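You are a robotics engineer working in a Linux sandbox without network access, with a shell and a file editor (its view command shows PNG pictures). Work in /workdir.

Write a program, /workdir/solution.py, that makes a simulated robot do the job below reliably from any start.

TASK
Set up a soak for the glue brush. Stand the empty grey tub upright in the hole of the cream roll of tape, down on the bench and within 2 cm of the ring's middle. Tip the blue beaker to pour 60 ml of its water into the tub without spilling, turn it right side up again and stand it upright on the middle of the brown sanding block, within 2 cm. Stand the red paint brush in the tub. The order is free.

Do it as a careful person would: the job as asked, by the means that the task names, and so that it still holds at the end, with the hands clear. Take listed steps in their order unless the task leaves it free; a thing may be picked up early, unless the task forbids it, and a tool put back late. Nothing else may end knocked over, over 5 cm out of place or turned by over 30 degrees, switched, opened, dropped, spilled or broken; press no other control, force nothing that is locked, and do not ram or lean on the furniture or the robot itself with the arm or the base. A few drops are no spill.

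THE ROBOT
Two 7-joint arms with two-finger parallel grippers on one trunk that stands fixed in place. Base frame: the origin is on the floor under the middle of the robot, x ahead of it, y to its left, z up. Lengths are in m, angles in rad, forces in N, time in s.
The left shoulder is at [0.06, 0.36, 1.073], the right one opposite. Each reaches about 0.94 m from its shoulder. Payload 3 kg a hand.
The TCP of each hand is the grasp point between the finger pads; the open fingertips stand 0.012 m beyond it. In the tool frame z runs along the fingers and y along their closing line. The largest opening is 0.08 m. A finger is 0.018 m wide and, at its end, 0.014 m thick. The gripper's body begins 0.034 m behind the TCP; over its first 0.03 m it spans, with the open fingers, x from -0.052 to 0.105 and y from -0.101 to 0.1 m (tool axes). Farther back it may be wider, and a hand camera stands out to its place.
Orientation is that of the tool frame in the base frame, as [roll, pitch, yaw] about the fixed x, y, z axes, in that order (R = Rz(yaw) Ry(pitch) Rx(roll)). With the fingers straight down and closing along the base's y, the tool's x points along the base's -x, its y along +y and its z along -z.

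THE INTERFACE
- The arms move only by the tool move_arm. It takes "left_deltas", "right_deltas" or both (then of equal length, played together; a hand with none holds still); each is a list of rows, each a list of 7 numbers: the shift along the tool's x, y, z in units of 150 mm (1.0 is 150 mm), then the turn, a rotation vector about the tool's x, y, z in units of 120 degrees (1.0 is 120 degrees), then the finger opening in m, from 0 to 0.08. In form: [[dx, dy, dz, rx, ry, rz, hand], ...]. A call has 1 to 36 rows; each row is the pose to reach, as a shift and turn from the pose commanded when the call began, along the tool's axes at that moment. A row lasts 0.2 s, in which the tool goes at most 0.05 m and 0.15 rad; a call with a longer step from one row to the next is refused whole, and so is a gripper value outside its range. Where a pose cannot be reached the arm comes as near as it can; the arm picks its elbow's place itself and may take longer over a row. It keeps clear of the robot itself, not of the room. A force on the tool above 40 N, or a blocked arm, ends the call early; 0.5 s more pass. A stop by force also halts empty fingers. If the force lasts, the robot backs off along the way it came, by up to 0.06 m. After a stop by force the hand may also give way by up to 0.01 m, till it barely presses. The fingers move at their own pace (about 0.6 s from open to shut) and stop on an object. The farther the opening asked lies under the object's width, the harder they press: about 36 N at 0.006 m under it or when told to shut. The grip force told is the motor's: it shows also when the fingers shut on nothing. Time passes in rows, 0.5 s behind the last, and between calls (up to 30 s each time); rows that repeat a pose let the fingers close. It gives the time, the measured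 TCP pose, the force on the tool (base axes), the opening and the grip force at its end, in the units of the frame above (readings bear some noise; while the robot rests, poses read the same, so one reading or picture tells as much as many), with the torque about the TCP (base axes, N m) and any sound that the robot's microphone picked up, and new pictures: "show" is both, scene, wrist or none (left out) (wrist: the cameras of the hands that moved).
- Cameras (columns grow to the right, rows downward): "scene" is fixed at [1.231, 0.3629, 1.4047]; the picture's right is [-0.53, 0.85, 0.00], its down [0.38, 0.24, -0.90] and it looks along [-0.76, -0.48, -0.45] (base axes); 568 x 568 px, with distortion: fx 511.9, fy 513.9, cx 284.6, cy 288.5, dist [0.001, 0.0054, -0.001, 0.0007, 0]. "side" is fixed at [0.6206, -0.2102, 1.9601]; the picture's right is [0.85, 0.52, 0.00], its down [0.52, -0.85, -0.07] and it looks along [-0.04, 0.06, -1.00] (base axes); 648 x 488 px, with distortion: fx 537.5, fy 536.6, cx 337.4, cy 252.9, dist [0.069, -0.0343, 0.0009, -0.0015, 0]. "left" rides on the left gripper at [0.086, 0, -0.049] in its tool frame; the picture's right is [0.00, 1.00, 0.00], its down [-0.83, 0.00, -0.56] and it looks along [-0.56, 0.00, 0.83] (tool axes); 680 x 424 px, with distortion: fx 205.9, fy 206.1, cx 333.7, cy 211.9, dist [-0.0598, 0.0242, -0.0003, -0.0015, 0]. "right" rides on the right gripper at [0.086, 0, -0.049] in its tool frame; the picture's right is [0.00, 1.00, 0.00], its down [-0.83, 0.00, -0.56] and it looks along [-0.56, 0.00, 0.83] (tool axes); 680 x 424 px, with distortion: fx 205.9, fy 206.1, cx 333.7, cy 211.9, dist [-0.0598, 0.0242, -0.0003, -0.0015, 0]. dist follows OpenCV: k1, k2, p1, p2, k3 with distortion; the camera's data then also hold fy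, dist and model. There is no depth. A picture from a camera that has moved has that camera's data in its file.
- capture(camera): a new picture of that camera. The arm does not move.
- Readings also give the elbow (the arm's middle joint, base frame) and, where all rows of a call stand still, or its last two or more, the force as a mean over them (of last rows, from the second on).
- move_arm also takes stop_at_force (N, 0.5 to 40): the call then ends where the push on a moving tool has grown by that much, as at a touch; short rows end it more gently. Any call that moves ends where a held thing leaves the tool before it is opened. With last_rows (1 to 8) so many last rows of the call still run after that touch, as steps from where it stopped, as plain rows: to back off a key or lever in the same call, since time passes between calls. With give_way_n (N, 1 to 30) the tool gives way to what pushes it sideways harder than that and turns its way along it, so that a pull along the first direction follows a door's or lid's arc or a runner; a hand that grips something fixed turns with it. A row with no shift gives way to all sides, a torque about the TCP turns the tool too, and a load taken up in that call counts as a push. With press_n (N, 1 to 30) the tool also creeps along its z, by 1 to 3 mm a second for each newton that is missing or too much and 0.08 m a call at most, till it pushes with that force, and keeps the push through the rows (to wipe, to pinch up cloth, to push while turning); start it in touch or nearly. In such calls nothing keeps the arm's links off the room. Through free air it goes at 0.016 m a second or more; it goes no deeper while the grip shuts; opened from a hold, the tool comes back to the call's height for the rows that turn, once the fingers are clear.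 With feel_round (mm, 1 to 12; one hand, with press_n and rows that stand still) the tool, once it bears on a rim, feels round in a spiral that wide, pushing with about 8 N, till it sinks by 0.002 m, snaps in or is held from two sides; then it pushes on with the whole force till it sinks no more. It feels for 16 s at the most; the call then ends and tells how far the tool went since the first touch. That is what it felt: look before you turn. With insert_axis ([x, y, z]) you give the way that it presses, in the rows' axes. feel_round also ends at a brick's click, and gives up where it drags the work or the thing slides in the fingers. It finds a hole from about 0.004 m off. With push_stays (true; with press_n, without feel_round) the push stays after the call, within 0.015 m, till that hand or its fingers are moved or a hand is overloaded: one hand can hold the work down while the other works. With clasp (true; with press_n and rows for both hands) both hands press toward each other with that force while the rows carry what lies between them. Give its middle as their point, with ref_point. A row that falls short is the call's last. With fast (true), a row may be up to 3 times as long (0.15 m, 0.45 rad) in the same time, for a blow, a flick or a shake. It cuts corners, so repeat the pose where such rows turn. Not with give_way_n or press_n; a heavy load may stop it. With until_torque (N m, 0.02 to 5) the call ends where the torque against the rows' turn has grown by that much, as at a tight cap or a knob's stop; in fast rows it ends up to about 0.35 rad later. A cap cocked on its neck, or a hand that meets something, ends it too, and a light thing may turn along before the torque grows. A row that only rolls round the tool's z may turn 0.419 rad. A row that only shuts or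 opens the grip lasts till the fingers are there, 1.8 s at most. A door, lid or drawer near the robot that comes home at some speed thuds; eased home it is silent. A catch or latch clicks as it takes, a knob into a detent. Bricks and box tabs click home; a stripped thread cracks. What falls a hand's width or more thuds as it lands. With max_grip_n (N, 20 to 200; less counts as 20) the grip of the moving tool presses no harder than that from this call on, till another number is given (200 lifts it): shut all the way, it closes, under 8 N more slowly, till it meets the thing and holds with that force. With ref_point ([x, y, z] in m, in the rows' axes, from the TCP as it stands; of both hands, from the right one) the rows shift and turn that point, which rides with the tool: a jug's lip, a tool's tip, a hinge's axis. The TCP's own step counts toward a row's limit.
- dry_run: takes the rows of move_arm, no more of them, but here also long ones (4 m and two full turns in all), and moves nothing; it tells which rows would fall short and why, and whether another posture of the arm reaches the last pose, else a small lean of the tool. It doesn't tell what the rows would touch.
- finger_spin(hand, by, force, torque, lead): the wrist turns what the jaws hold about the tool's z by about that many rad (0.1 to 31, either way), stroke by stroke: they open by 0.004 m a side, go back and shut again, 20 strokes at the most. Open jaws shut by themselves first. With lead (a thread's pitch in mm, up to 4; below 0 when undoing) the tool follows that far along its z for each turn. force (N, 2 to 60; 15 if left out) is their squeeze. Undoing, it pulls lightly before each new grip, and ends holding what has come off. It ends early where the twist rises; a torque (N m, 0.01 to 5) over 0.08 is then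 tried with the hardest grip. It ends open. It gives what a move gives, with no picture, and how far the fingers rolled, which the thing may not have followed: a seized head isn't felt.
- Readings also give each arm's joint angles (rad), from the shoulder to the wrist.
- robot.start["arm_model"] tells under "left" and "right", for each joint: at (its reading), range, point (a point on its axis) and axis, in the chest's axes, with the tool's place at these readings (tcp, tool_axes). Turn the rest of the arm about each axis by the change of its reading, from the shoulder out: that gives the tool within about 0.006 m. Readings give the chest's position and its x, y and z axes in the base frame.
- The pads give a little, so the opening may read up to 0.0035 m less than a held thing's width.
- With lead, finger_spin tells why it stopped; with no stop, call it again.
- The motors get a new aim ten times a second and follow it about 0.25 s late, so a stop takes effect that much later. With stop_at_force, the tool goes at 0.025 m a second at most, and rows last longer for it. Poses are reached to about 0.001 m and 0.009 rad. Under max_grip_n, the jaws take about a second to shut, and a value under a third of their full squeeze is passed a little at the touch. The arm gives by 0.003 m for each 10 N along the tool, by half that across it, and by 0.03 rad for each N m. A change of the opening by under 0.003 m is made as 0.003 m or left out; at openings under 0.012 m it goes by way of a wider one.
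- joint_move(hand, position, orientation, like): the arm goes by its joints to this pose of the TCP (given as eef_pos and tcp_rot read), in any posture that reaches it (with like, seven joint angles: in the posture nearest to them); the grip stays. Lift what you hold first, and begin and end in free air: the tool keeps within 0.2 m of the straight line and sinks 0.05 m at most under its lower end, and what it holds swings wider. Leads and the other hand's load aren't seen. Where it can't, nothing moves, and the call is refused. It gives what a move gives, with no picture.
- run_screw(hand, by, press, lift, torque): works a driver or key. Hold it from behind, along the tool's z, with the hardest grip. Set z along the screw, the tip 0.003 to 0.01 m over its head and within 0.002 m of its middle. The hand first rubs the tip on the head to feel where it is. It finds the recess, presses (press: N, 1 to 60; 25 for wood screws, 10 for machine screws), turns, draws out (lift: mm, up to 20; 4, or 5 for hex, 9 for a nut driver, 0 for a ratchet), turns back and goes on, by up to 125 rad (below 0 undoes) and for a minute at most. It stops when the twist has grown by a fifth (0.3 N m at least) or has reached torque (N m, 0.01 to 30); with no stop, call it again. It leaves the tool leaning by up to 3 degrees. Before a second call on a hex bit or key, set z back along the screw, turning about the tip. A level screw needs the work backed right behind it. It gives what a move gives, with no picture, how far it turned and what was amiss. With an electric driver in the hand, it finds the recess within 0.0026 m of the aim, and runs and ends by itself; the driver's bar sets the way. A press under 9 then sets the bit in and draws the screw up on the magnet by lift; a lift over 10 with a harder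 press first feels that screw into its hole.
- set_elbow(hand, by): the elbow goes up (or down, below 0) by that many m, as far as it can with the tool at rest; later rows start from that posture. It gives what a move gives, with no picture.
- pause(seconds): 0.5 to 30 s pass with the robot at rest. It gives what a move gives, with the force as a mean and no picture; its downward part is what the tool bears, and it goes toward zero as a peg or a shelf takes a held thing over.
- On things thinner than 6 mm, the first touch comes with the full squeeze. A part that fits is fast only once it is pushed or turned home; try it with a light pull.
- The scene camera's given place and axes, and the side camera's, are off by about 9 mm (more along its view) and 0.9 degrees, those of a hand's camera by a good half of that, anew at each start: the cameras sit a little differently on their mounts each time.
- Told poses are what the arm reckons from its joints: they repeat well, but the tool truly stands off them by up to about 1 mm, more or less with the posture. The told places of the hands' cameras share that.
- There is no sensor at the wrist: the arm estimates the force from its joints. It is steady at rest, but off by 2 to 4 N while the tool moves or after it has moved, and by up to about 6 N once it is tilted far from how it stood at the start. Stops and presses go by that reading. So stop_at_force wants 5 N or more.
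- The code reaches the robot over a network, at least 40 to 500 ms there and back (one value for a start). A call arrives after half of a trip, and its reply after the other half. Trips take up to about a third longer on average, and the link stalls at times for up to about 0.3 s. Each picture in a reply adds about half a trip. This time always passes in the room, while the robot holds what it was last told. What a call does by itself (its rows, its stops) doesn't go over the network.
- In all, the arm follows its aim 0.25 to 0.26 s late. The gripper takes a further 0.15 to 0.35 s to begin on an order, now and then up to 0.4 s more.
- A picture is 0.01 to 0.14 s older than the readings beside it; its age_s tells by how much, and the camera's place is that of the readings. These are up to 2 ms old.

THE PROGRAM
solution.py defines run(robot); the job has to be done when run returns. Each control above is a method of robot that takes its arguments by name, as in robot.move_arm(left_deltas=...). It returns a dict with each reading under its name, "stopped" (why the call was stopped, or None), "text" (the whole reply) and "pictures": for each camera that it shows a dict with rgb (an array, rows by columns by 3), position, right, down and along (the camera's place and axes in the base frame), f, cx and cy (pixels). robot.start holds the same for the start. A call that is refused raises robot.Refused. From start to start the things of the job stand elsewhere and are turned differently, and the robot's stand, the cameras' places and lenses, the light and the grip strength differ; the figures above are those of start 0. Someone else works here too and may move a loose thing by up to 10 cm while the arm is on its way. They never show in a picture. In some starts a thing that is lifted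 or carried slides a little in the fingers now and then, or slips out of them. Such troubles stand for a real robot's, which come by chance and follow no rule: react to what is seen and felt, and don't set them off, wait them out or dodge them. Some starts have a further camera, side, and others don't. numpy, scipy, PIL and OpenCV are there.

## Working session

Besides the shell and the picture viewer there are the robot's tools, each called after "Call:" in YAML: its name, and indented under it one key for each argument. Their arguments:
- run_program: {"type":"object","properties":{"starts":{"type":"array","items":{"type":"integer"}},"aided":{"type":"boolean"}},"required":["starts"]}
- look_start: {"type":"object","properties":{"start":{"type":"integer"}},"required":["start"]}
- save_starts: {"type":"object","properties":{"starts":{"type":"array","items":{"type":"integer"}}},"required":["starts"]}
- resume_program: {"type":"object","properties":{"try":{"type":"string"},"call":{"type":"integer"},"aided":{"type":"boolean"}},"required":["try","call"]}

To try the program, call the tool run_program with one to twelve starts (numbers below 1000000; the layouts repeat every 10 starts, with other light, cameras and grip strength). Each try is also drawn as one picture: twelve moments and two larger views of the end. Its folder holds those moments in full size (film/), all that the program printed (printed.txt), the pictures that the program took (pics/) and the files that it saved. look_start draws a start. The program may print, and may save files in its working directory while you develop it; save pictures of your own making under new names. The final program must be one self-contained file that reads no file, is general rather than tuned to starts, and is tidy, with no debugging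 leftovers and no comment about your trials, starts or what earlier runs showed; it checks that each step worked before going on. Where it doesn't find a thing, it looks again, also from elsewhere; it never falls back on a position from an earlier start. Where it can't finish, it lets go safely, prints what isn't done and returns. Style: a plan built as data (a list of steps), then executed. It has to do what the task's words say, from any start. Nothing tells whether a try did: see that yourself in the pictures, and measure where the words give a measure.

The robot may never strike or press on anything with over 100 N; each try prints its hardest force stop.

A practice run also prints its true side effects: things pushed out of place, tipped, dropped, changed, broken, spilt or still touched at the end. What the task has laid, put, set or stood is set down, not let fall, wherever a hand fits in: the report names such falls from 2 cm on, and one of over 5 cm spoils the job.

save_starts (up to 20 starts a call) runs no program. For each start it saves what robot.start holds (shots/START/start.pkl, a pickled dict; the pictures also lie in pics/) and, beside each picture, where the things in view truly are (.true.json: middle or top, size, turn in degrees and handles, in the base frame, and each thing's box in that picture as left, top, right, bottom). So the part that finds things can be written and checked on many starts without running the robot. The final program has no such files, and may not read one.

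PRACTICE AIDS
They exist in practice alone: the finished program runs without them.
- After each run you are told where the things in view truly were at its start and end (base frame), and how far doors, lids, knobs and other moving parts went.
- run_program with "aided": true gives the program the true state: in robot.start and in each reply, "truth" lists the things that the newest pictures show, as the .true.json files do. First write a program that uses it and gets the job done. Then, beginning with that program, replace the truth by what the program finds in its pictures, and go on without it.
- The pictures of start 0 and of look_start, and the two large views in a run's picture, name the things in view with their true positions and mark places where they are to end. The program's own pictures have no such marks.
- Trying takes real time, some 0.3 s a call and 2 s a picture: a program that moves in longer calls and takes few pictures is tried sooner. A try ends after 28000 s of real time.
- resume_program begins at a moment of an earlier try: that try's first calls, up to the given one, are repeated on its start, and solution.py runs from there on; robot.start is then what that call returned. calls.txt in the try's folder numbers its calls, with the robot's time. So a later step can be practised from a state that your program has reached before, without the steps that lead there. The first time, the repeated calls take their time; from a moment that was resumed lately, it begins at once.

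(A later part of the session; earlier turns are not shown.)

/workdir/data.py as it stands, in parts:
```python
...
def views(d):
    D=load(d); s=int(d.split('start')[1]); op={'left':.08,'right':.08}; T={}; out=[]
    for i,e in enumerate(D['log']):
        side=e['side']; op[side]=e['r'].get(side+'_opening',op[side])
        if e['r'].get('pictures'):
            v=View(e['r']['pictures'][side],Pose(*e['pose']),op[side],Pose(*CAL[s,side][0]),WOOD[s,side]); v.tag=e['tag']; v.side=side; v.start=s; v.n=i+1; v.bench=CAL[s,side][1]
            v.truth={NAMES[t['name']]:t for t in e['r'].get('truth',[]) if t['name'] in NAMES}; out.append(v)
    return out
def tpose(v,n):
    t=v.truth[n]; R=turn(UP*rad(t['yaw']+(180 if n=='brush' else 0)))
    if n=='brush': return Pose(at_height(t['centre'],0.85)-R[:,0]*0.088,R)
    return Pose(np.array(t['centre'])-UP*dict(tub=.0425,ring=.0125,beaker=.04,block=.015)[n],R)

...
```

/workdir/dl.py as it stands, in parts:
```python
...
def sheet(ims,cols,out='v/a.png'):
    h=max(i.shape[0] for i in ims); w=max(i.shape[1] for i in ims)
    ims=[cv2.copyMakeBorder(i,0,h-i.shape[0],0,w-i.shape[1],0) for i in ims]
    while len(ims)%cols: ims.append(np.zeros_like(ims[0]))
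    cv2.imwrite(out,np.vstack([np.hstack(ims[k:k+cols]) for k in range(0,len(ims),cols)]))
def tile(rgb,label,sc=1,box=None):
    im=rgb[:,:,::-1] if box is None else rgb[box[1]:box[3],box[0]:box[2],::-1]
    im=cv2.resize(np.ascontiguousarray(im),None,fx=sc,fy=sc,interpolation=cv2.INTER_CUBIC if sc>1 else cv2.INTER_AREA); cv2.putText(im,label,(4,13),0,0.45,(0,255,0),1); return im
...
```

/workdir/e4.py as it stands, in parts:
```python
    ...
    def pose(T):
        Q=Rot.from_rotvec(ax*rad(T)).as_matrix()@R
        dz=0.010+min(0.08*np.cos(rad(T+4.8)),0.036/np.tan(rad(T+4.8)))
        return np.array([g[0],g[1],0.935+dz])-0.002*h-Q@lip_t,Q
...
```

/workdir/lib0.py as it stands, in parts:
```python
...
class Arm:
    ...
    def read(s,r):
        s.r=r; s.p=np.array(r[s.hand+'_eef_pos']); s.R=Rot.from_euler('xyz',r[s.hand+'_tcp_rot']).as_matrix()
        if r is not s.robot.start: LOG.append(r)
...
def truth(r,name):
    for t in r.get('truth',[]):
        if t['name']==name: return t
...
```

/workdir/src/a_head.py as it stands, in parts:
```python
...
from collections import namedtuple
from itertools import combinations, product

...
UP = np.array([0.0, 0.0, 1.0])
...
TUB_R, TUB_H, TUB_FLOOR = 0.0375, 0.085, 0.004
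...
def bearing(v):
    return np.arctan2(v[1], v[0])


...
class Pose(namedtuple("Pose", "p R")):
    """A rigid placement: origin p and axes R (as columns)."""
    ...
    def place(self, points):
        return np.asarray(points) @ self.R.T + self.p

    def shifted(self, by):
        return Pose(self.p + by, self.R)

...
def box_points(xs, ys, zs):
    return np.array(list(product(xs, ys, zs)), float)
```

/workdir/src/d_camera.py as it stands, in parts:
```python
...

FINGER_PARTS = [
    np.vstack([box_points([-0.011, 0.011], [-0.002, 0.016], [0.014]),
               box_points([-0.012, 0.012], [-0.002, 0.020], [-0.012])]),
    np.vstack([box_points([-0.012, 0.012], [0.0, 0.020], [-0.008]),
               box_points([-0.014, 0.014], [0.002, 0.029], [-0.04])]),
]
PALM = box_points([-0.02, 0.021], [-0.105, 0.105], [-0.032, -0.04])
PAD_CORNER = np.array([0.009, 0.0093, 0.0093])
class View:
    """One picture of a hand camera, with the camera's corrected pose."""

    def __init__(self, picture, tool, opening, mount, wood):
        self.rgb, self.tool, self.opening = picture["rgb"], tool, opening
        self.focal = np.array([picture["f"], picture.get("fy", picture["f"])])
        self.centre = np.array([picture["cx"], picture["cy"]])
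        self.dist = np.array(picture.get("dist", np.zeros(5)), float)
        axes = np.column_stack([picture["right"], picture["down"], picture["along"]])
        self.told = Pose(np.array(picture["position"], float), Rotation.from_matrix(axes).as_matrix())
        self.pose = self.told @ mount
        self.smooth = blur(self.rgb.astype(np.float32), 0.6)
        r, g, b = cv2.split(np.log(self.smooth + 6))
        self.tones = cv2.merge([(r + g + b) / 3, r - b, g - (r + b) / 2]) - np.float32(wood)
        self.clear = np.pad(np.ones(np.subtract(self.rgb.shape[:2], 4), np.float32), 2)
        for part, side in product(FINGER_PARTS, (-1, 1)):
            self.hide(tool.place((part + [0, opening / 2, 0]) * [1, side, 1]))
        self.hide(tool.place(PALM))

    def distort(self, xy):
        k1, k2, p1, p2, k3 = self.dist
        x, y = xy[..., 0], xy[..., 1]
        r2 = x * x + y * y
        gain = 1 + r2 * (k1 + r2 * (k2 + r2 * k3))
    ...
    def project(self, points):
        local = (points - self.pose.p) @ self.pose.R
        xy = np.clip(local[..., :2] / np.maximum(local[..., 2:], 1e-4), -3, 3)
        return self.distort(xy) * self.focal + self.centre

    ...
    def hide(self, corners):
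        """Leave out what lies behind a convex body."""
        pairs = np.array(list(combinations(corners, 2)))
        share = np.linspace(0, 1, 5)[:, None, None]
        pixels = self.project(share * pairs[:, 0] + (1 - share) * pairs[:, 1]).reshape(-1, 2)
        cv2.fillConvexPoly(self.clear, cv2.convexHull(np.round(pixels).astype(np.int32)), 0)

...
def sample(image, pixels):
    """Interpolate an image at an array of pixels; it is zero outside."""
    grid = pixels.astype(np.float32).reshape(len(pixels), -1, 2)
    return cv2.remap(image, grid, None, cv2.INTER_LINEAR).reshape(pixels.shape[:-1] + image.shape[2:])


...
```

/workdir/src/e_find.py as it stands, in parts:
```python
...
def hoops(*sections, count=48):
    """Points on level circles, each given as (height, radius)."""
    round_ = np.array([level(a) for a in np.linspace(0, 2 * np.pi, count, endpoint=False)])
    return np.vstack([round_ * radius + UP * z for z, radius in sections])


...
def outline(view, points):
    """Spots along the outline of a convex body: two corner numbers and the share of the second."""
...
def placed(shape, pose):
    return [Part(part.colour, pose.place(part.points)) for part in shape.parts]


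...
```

View /workdir/v/a.png

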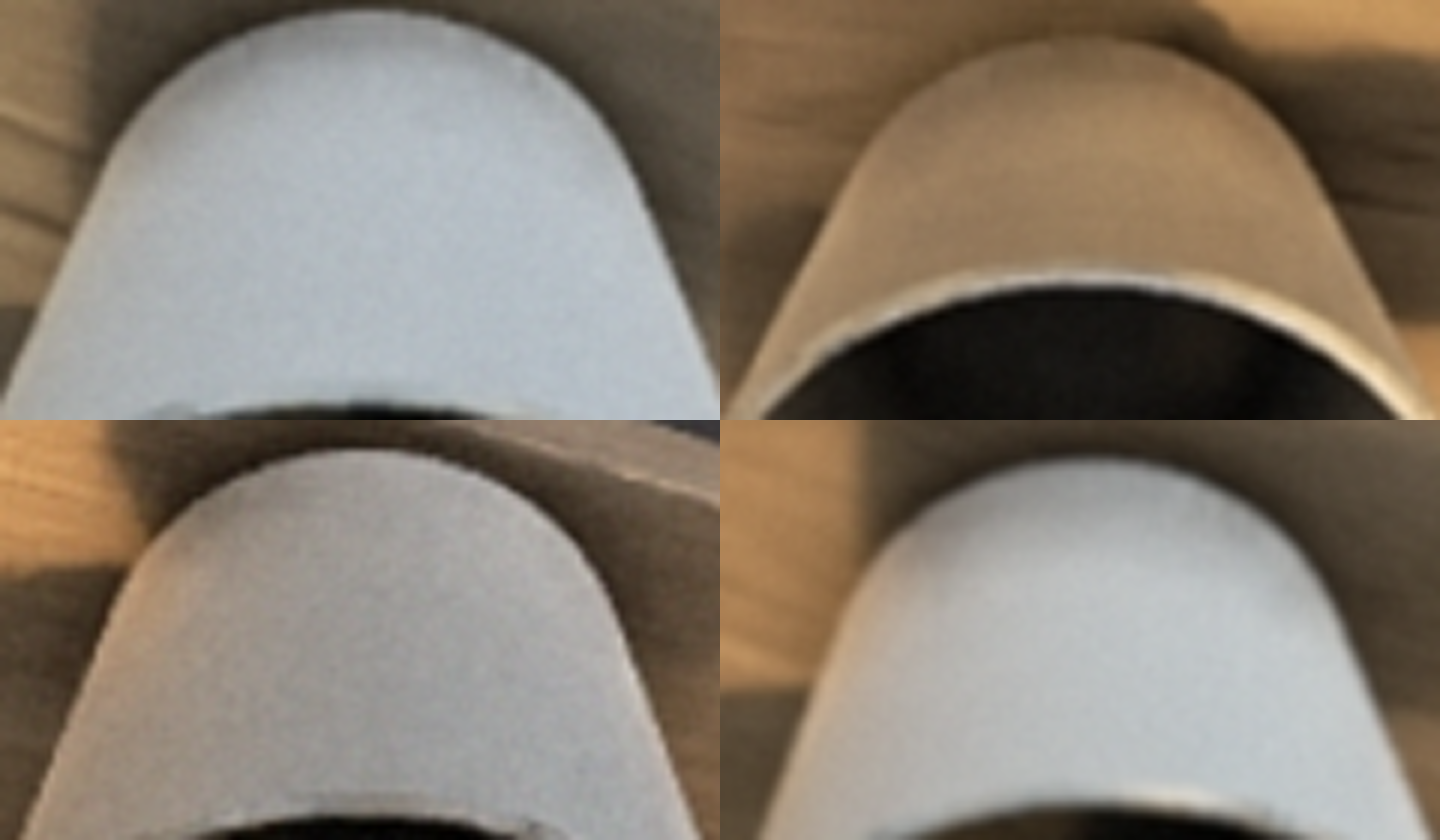

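```bash
cd /workdir && python3 - <<'E'
p='/workdir/src/d_camera.py'; s=open(p).read()
a=s.index('FINGER_PARTS = ['); b=s.index('PALM =')
s=s[:a]+'''FINGER_PARTS = [box_points([-0.01, 0.01], [-0.001, 0.016], [0.0115, -0.008]),
                np.vstack([box_points([-0.01, 0.01], [0.003, 0.016], [-0.006]),
                           box_points([-0.011, 0.011], [0.014, 0.029], [-0.022, -0.04])])]
'''+s[b:]
s=s.replace('''        for part, side in product(FINGER_PARTS, (-1, 1)):
            self.hide(tool.place((part + [0, opening / 2, 0]) * [1, side, 1]))
        self.hide(tool.place(PALM))
''','''        self.hide(tool.place(PALM))
        self.in_hand = copy(self)
        self.in_hand.clear = self.clear.copy()
        for part, side in product(FINGER_PARTS, (-1, 1)):
            self.hide(tool.place((part + [0, opening / 2, 0]) * [1, side, 1]))
''')
s=s.replace("PALM = box_points([-0.02, 0.021], [-0.105, 0.105], [-0.032, -0.04])","PALM = box_points([-0.02, 0.019], [-0.105, 0.105], [-0.0335, -0.04])")
s=s.replace('''    """One picture of a hand camera, with the camera's corrected pose."""''','''    """One picture of a hand camera, with the camera's corrected pose.

    `clear` marks what the hand does not cover; in the twin view `in_hand` the fingers count as background.
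    """''')
open(p,'w').write(s)
p='/workdir/src/a_head.py'; s=open(p).read()
s=s.replace('from itertools','from copy import copy\nfrom itertools'); open(p,'w').write(s)
E
cat > f4.py <<'E'
from data import *
ims=[]; R=[]
for d in sorted(glob.glob('runs/00[78]_start*')):
    for v in views(d):
        if v.tag in('tub_held','tub_over','tub_near'):
            T=tpose(v,'tub'); w=v.in_hand
            def mod(x):
                P=T.shifted(x[:3]); return [Part('grey',P.place(hoops((0,TUB_R-0.002+x[3]),(0.003,TUB_R+x[4]),(TUB_H,TUB_R+x[4])))),Part(None,P.place(hoops((TUB_H+x[6],TUB_R-0.002+x[5]))))]
            r=fit(w,mod,np.array([.0002,.003,.0002,.01,.01,.01,.01]),[2.9,2,1.5,1.5]); R.append(np.r_[r.x*1000,r.support])
            if v.start in(0,3,5,12) and v.tag!='tub_over':
                im=np.ascontiguousarray((v.rgb*(0.6+0.4*v.clear[...,None])).astype(np.uint8)[130:424,190:490]); im=cv2.resize(im,None,fx=1.33,fy=1.33,interpolation=cv2.INTER_CUBIC)
                for p in mod(r.x):
                    a,b,s=outline(v,p.points)
                    for q in v.project(p.points[a]+s*(p.points[b]-p.points[a]))[::3]: cv2.circle(im,tuple(np.round(((q+.5-[190,130])*1.33-.5)*8).astype(int).tolist()),3,(0,255,0),-1,cv2.LINE_AA,3)
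                ims.append(tile(im,v.tag))
print(np.median(R,0),np.std(R,0)); sheet(ims,4)
E
python3 f4.py
```

```text
[0.23 0.09 0.27 0.   0.63 0.47 0.34 0.85] [0.28 0.4  0.33 0.   0.18 0.46 0.48 0.05]
```

View /workdir/v/a.png

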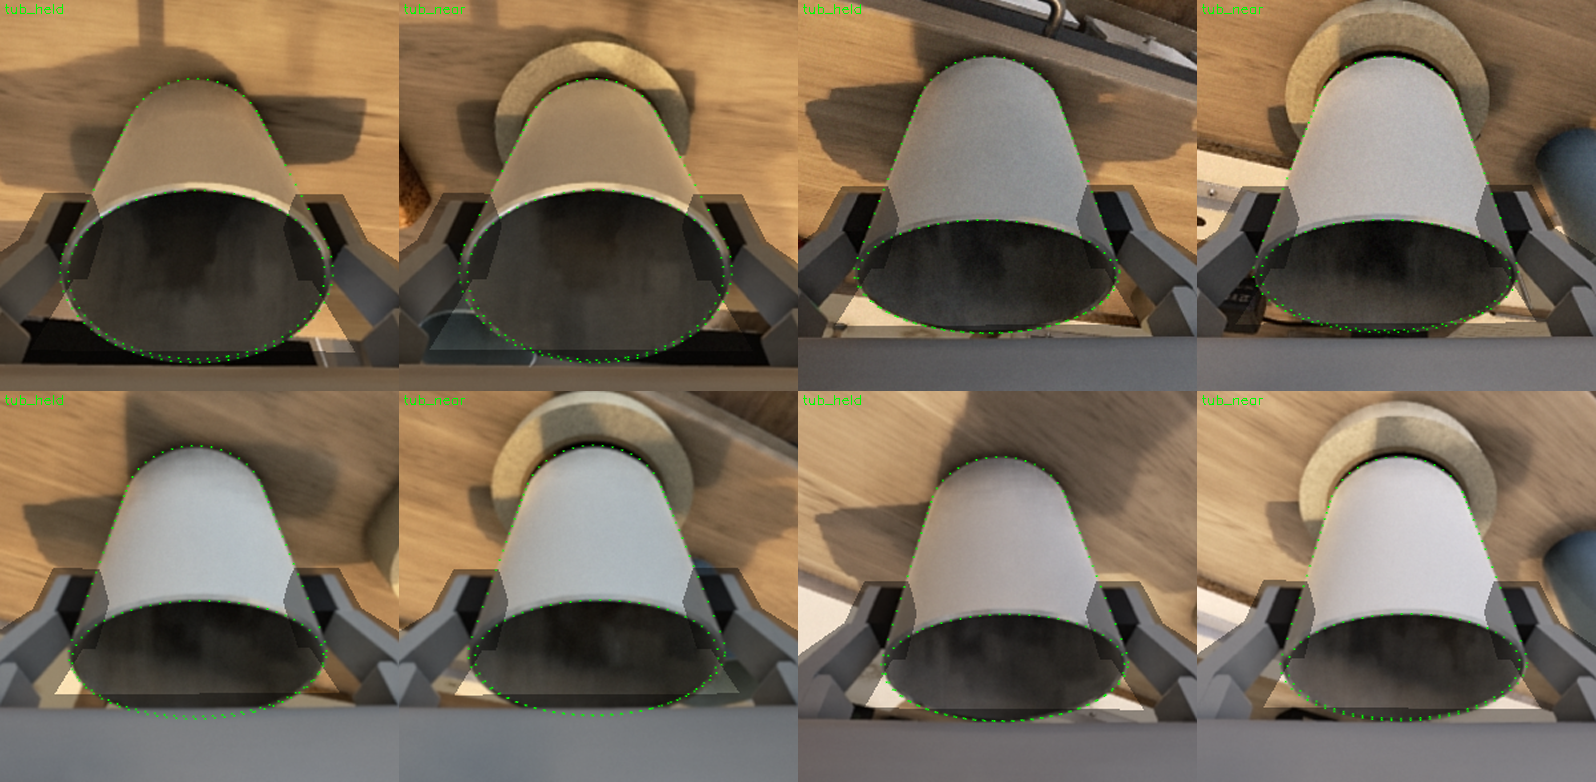

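```bash
cd /workdir && cat > w2.py <<'E'
from data import *
# polar view of the held, upright beaker about its true axis
ims=[]
for d in ('runs/007_start1','runs/008_start4','runs/008_start7','runs/008_start8','runs/008_start12'):
    for v in views(d):
        if v.tag in('beaker_lift','up1','up2'):
            T=Pose(np.array(v.truth['beaker']['centre'])-UP*0.04,np.eye(3)); w=v.in_hand
            r=fit(w,lambda x:placed(SHAPES['beaker'],T.shifted(x)),np.full(3,.01),[6,2.9,2,1.5]); T=T.shifted(r.x)
            zs=np.arange(0.08,-0.01,-0.0004); ph=np.linspace(-np.pi,np.pi,260)+bearing(v.tool.R[:,2])
            G=np.stack(np.broadcast_arrays((0.0248+0.084*zs[:,None])*np.cos(ph),(0.0248+0.084*zs[:,None])*np.sin(ph),zs[:,None]),-1)
            px=v.project(T.place(G)); a=np.clip(sample(v.rgb,px)*1.8,0,255).astype(np.uint8); c=sample(v.tones,px)[...,1]
            b=cv2.applyColorMap(np.clip((-c-0.1)/0.9*255,0,255).astype(np.uint8),cv2.COLORMAP_TURBO)[...,::-1]
            im=np.ascontiguousarray(np.hstack([a,b])); im[::25,::10]=255
            ims.append(tile(im,f'{v.start} {v.tag}'))
sheet(ims,3)
E
python3 w2.py
```

```text
(no output)
```

View /workdir/v/a.png

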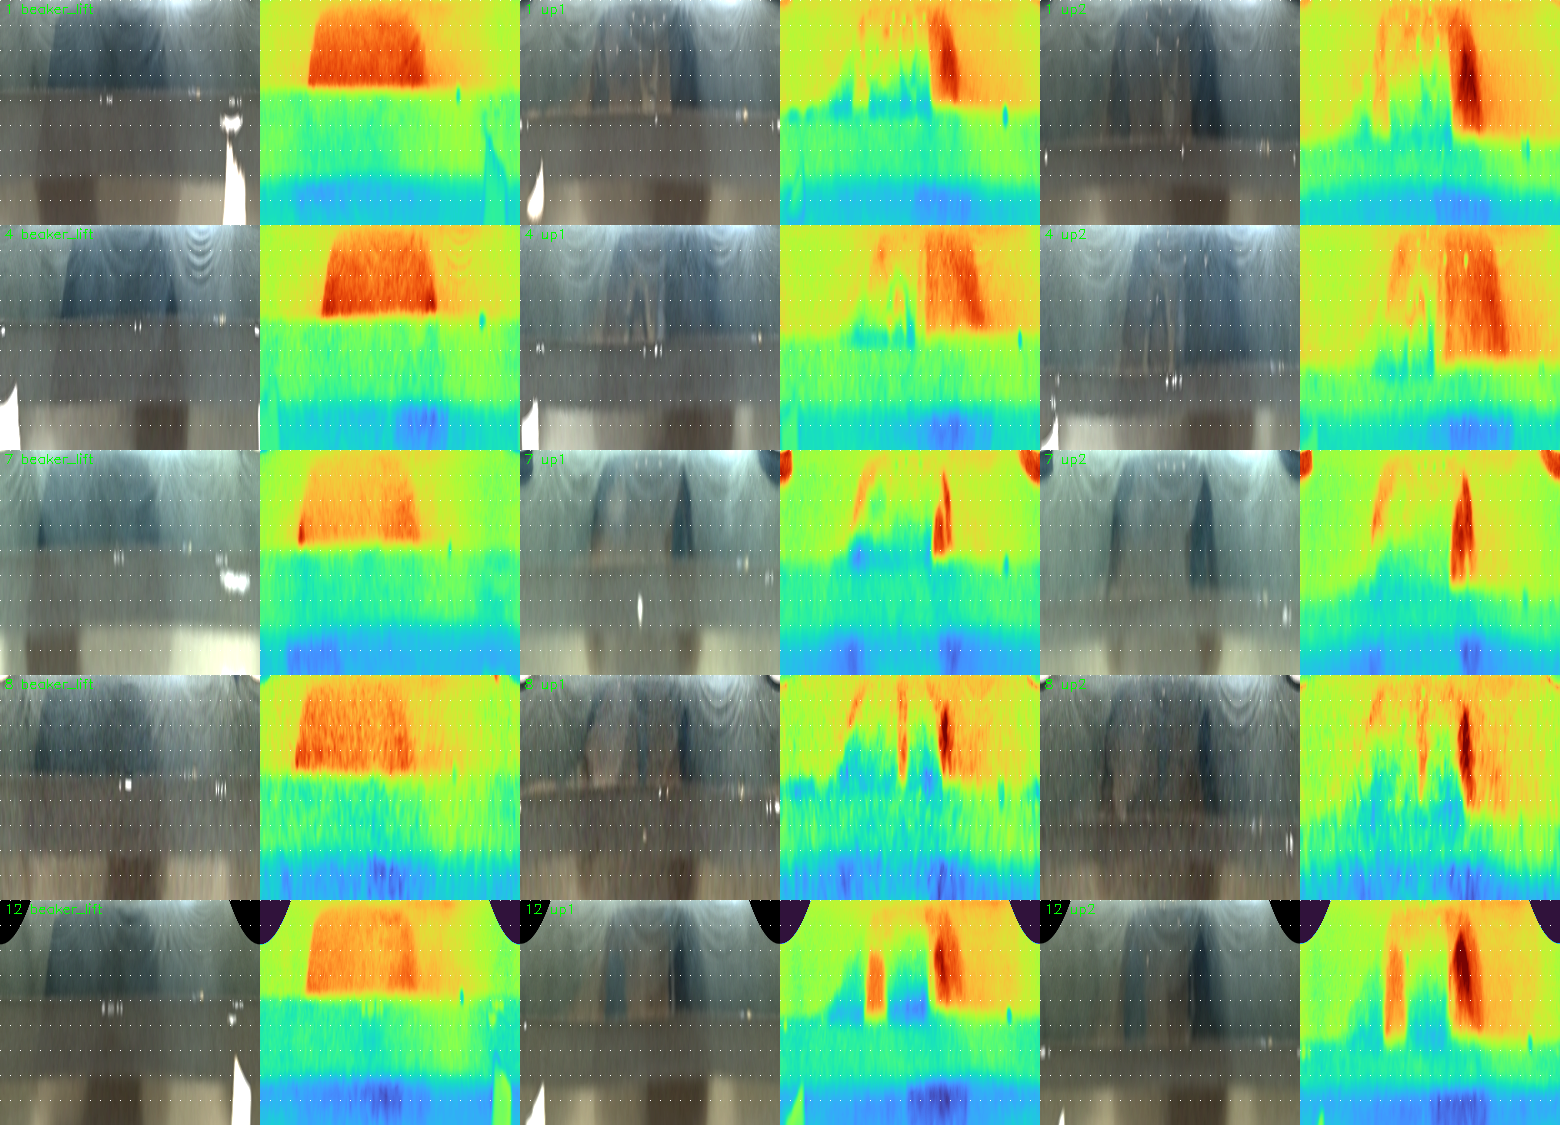

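```bash
cd /workdir && ls && ls src && cat mk.sh && cat src/a_head.py src/b_arm.py
```

```text
c1.py
c2.py
c3.py
c4.py
c5.py
cal.pkl
cal7.pkl
cal7_0.pkl
cal7_1.pkl
camlib.py
data.py
dl.py
e1.py
e2.py
e3.py
e4.py
e5.py
e6.py
f1.py
f2.py
f3.py
f4.py
fx2.pkl
k1.py
k2.py
k3.py
kin.py
lib0.py
lm.py
mk.sh
mont.py
pics
runs
shots
solution.py
src
start0
t1.py
t2.py
t3.py
t4.py
v
w1.py
w2.py
wood.pkl
a_head.py
b_arm.py
c_routes.py
d_camera.py
dev.py
devrun.py
e_find.py
#!/bin/bash
# usage: mk.sh files...
cat "$@" > solution.py && python3 -c "
import runpy; g=runpy.run_path('solution.py'); assert callable(g['run']); print('built', len(open('solution.py').readlines()), 'lines')" && (python3 -m pyflakes solution.py 2>/dev/null | grep -v "imported but unused" ; true)
"""Set up a soak for the glue brush.

The tub goes into the tape ring, 60 ml of water are poured into it, the beaker is stood on the
sanding block and the brush in the tub. Everything is found with the two hand cameras.
Lengths are in m, angles in rad and volumes in ml.
"""
from collections import namedtuple
from copy import copy
from itertools import combinations, product

import cv2
import numpy as np
from scipy import ndimage
from scipy.optimize import brentq, least_squares, minimize
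from scipy.spatial.transform import Rotation

rad = np.radians
UP = np.array([0.0, 0.0, 1.0])

DOSE = 60.0
BENCH_GUESS = 0.85
TUB_R, TUB_H, TUB_FLOOR = 0.0375, 0.085, 0.004
RING_R, RING_CORE_R, RING_HOLE_R, RING_H = 0.056, 0.041, 0.038, 0.025
BEAKER_R, BEAKER_FOOT_R, BEAKER_H = 0.0335, 0.0268, 0.080
BLOCK_SIZE = np.array([0.110, 0.062, 0.030])
BRUSH_LENGTH, BRUSH_HALF_THICK = 0.176, 0.006
OPEN = 0.08


class Setback(Exception):
    """A step did not work out; it may be tried again."""


# ---------------------------------------------------------------- geometry

def unit(v):
    return v / np.linalg.norm(v, axis=-1, keepdims=True)


def level(heading):
    return np.array([np.cos(heading), np.sin(heading), 0.0])


def bearing(v):
    return np.arctan2(v[1], v[0])


def turn(rotvec):
    return Rotation.from_rotvec(rotvec).as_matrix()


def rotvec_of(matrix):
    return Rotation.from_matrix(matrix).as_rotvec()


def apart(a, b):
    """Distance of two points as seen from above."""
    return np.hypot(a[0] - b[0], a[1] - b[1])


def at_height(point, z):
    return np.array([point[0], point[1], z])


class Pose(namedtuple("Pose", "p R")):
    """A rigid placement: origin p and axes R (as columns)."""

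    def __matmul__(self, other):
        return Pose(self.p + self.R @ other.p, self.R @ other.R)

    def inverse(self):
        return Pose(-self.R.T @ self.p, self.R.T)

    def place(self, points):
        return np.asarray(points) @ self.R.T + self.p

    def shifted(self, by):
        return Pose(self.p + by, self.R)

    def toward(self, other, share):
        spin = turn(share * rotvec_of(self.R.T @ other.R))
        return Pose(self.p + share * (other.p - self.p), self.R @ spin)

    def gap(self, other):
        return np.linalg.norm(other.p - self.p), np.linalg.norm(rotvec_of(self.R.T @ other.R))


def tool_axes(heading, lean=0.0):
    """Fingers down with the camera toward `heading`; `lean` swings the fingertips that way."""
    z = level(heading) * np.sin(lean) - UP * np.cos(lean)
    x = level(heading) * np.cos(lean) + UP * np.sin(lean)
    return np.column_stack([x, np.cross(z, x), z])


def box_points(xs, ys, zs):
    return np.array(list(product(xs, ys, zs)), float)


# ---------------------------------------------------------------- the arms

HAND_HULL = np.vstack([
    box_points([-0.022, 0.022], np.linspace(-0.101, 0.101, 9), [-0.034]),
    box_points([-0.032, 0.032], np.linspace(-0.101, 0.101, 9), [-0.06, -0.10]),
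    box_points([-0.052], [-0.025, 0, 0.025], [-0.034, -0.08]),
    box_points([0.068, 0.105], [-0.02, 0, 0.02], [-0.034, -0.07]),
    box_points([-0.045, 0.045], [-0.045, 0.045], [-0.14, -0.2]),
])
FINGER_HULL = np.vstack([box_points([-0.009, 0.009], [-0.054, -0.04, 0.04, 0.054], [0.012]),
                         box_points([-0.011, 0.011], [-0.066, 0.066], [-0.025])])
WRIST_RADIUS = 0.075


class Chain:
    """Forward and inverse kinematics of one arm, for many postures at once."""

    def __init__(self, start, side):
        model, chest = start["arm_model"][side], np.array(start["chest position"])
        self.home = np.array(model["at"])
        self.low, self.high = np.array(model["range"]).T
        self.points = np.array(model["point"]) + chest
        self.axes = unit(np.array(model["axis"]))
        self.tool = Pose(np.array(model["tcp"]) + chest, np.array(model["tool_axes"]).T)

    def forward(self, q):
        """Tool origins, tool axes, joint points and Jacobians (turns weighted by 0.3 m)."""
        R, t = np.tile(np.eye(3), (len(q), 1, 1)), np.zeros((len(q), 3))
        points, axes = [], []
        for point, axis, angle in zip(self.points, self.axes, (q - self.home).T):
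            points.append(R @ point + t)
            axes.append(R @ axis)
            R = R @ turn(angle[:, None] * axis)
            t = points[-1] - R @ point
        points, axes, p = np.stack(points, 1), np.stack(axes, 1), R @ self.tool.p + t
        jacobian = np.concatenate([np.cross(axes, p[:, None] - points), 0.3 * axes], 2)
        return p, R @ self.tool.R, points, jacobian.transpose(0, 2, 1)

    def margins(self, q):
        return np.minimum(q - self.low, self.high - q)

    def solve(self, q, p, R, rounds):
        """Move the postures q toward the poses (p, R); also gives what is left of the way."""
        for _ in range(rounds):
            here, axes, _, jacobian = self.forward(q)
            miss = np.hstack([p - here, 0.3 * rotvec_of(R @ axes.transpose(0, 2, 1))])
            free = jacobian * np.clip(self.margins(q) / 0.5, 0.05, 1)[:, None]
            system = free @ jacobian.transpose(0, 2, 1) + 2e-4 * np.eye(6)
            step = (free.transpose(0, 2, 1) @ np.linalg.solve(system, miss[..., None]))[..., 0]
            step /= np.maximum(1, np.abs(step).max(1, keepdims=True) / 0.3)
            q = np.clip(q + step, self.low, self.high)
        return q, np.linalg.norm(miss, axis=1)


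Route = namedtuple("Route", "tag poses extra", defaults=[0.0])
Choice = namedtuple("Choice", "tag poses posture cost")


def clearance(points, posts, floor):
    """Least distance from each set of points to the floor and to upright posts (x, y, radius, top)."""
    least = points[..., 2].min(-1) - floor
    for x, y, radius, top in posts:
        out = np.hypot(points[..., 0] - x, points[..., 1] - y) - radius
        over = points[..., 2] - top
        away = np.where((out > 0) & (over > 0), np.hypot(out, over), np.maximum(out, over))
        least = np.minimum(least, away.min(-1))
    return least


def rate_routes(chain, routes, posts, floor, posture=None, fingers=True):
    """Rank equally long tool routes by reach, joint room and clearance; impossible ones are left out.

    With a posture they are followed from there, otherwise from any elbow-up posture.
    """
    if posture is None:
        seeds = [[0, 0.5, 0, 1.6, q5, 1.0, q7] for q5 in (-1.2, 1.2) for q7 in (-2.6, -0.9, 1.0)]
    else:
        seeds = [posture]
    p = np.repeat([[pose.p for pose in route.poses] for route in routes], len(seeds), 0)
    R = np.repeat([[pose.R for pose in route.poses] for route in routes], len(seeds), 0)
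    q, _ = chain.solve(np.tile(seeds, (len(routes), 1)).astype(float), p[:, 0], R[:, 0], 25)
    first, hull = q, np.vstack([HAND_HULL, FINGER_HULL]) if fingers else HAND_HULL
    worst, travel = np.zeros(len(q)), np.zeros(len(q))
    for k in range(p.shape[1]):
        before = q
        q, miss = chain.solve(q, p[:, k], R[:, k], 8)
        _, _, joints, jacobian = chain.forward(q)
        hand = p[:, k, None] + hull @ R[:, k].transpose(0, 2, 1)
        room = np.minimum(clearance(hand, posts, floor),
                          clearance(joints[:, 3:], posts, floor) - WRIST_RADIUS)
        overhang = np.maximum(hand[..., 0].max(1), joints[:, 5:, 0].max(1) + 0.05) - p[:, k, 0]
        agility = np.linalg.svd(jacobian, compute_uv=False)[:, -1]
        cost = (3 * np.maximum(0, 1 - chain.margins(q).min(1) / 0.45) ** 2
                + 4 * np.maximum(0, 1 - agility / 0.09) ** 2
                + 4 * np.maximum(0, 1 - room / 0.02) ** 2
                + 8 * np.maximum(0, overhang - 0.09) + 0.3 * np.abs(q[:, 2]))
        worst = np.maximum(worst, np.where((miss > 0.0015) | (room < 0.002), np.inf, cost))
        travel += np.abs(q - before).max(1)
    total = worst + 0.15 * travel + np.repeat([route.extra for route in routes], len(seeds))
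    return [Choice(routes[i // len(seeds)].tag, routes[i // len(seeds)].poses, first[i], total[i])
            for i in np.argsort(total) if np.isfinite(total[i])]


class Arm:
    """One arm with its gripper; keeps track of the measured and of the commanded pose."""

    def __init__(self, robot, side):
        self.robot, self.side = robot, side
        self.chain = Chain(robot.start, side)
        self.shoulder = self.chain.points[0]
        self.jaws = OPEN
        self.aim = None
        self.note(robot.start)

    def note(self, reply):
        """Take in the readings of a reply."""
        self.stopped = reply["stopped"]
        axes = Rotation.from_euler("xyz", reply[self.side + "_tcp_rot"]).as_matrix()
        self.pose = Pose(np.array(reply[self.side + "_eef_pos"]), axes)
        self.posture = np.array(reply[self.side + "_joint angles"])
        self.opening = reply[self.side + "_opening"]
        off = np.inf if self.aim is None or self.stopped else np.dot(self.aim.gap(self.pose), [1, 0.15])
        self.aim = self.pose if off > 0.006 else self.aim.toward(self.pose, 0.2)
        TRACE(self, reply)

    def send(self, poses, **options):
        """Play the poses as rows; tells whether the call ran to its end."""
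        back = self.aim.inverse()
        steps = [back @ pose for pose in poses]
        rows = [[*(s.p / 0.15), *(rotvec_of(s.R) / rad(120)), self.jaws] for s in steps]
        reply = self.robot.move_arm(**{self.side + "_deltas": np.array(rows).tolist()}, **options)
        self.aim = poses[-1]
        self.note(reply)
        return not self.stopped

    def glide(self, *poses, speed=0.15, spin=0.55, hold=0.0, **options):
        """Go through the poses with a soft start and end; tells whether nothing stopped the arm."""
        keys = [self.aim, *poses]
        gaps = np.array([a.gap(b) for a, b in zip(keys, keys[1:])])
        times = np.r_[0, np.cumsum(np.max(gaps / [speed, spin], axis=1) + 1e-6)]
        ramp = min(0.6, times[-1])
        count = int(np.ceil((times[-1] + ramp) / 0.2))
        clock = (np.arange(count) + 0.5) * (times[-1] + ramp) / count
        pace = np.minimum(1, np.minimum(clock, clock[::-1]) / ramp)
        marks = np.interp(np.cumsum(pace) / pace.sum() * times[-1], times, np.arange(len(keys)))
        index = np.minimum(marks.astype(int), len(keys) - 2)
        rows = [keys[i].toward(keys[i + 1], mark - i) for i, mark in zip(index, marks)]
        rows += [poses[-1]] * int(round(hold / 0.2))
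        return all(self.send(rows[i:i + 36], **options) for i in range(0, len(rows), 36))

    def move(self, *poses, **options):
        """Like glide, but the last pose has to be reached."""
        if not self.glide(*poses, **options):
            raise Setback(f"the {self.side} arm was stopped: {self.stopped}")
        shift, twist = self.pose.gap(poses[-1])
        if shift > 0.008 or twist > 0.05:
            raise Setback(f"the {self.side} arm fell short by {shift * 1000:.0f} mm")

    def swing(self, pose, posture):
        """Go through free air, by the joints, to the pose in the given posture."""
        try:
            reply = self.robot.joint_move(hand=self.side, position=pose.p.tolist(), like=posture.tolist(),
                                          orientation=Rotation.from_matrix(pose.R).as_euler("xyz").tolist())
        except self.robot.Refused as refusal:
            raise Setback(f"the {self.side} arm could not swing round: {refusal}")
        self.aim = pose
        self.note(reply)
        if self.stopped:
            raise Setback(f"the {self.side} arm was stopped: {self.stopped}")

    def grip(self, opening):
        self.jaws = opening
        self.send([self.aim] * 3)

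    def rest(self, seconds):
        self.note(self.robot.pause(seconds=seconds))

    def outward(self, point):
        """Heading from the shoulder to a point."""
        return bearing(point - self.shoulder)
```

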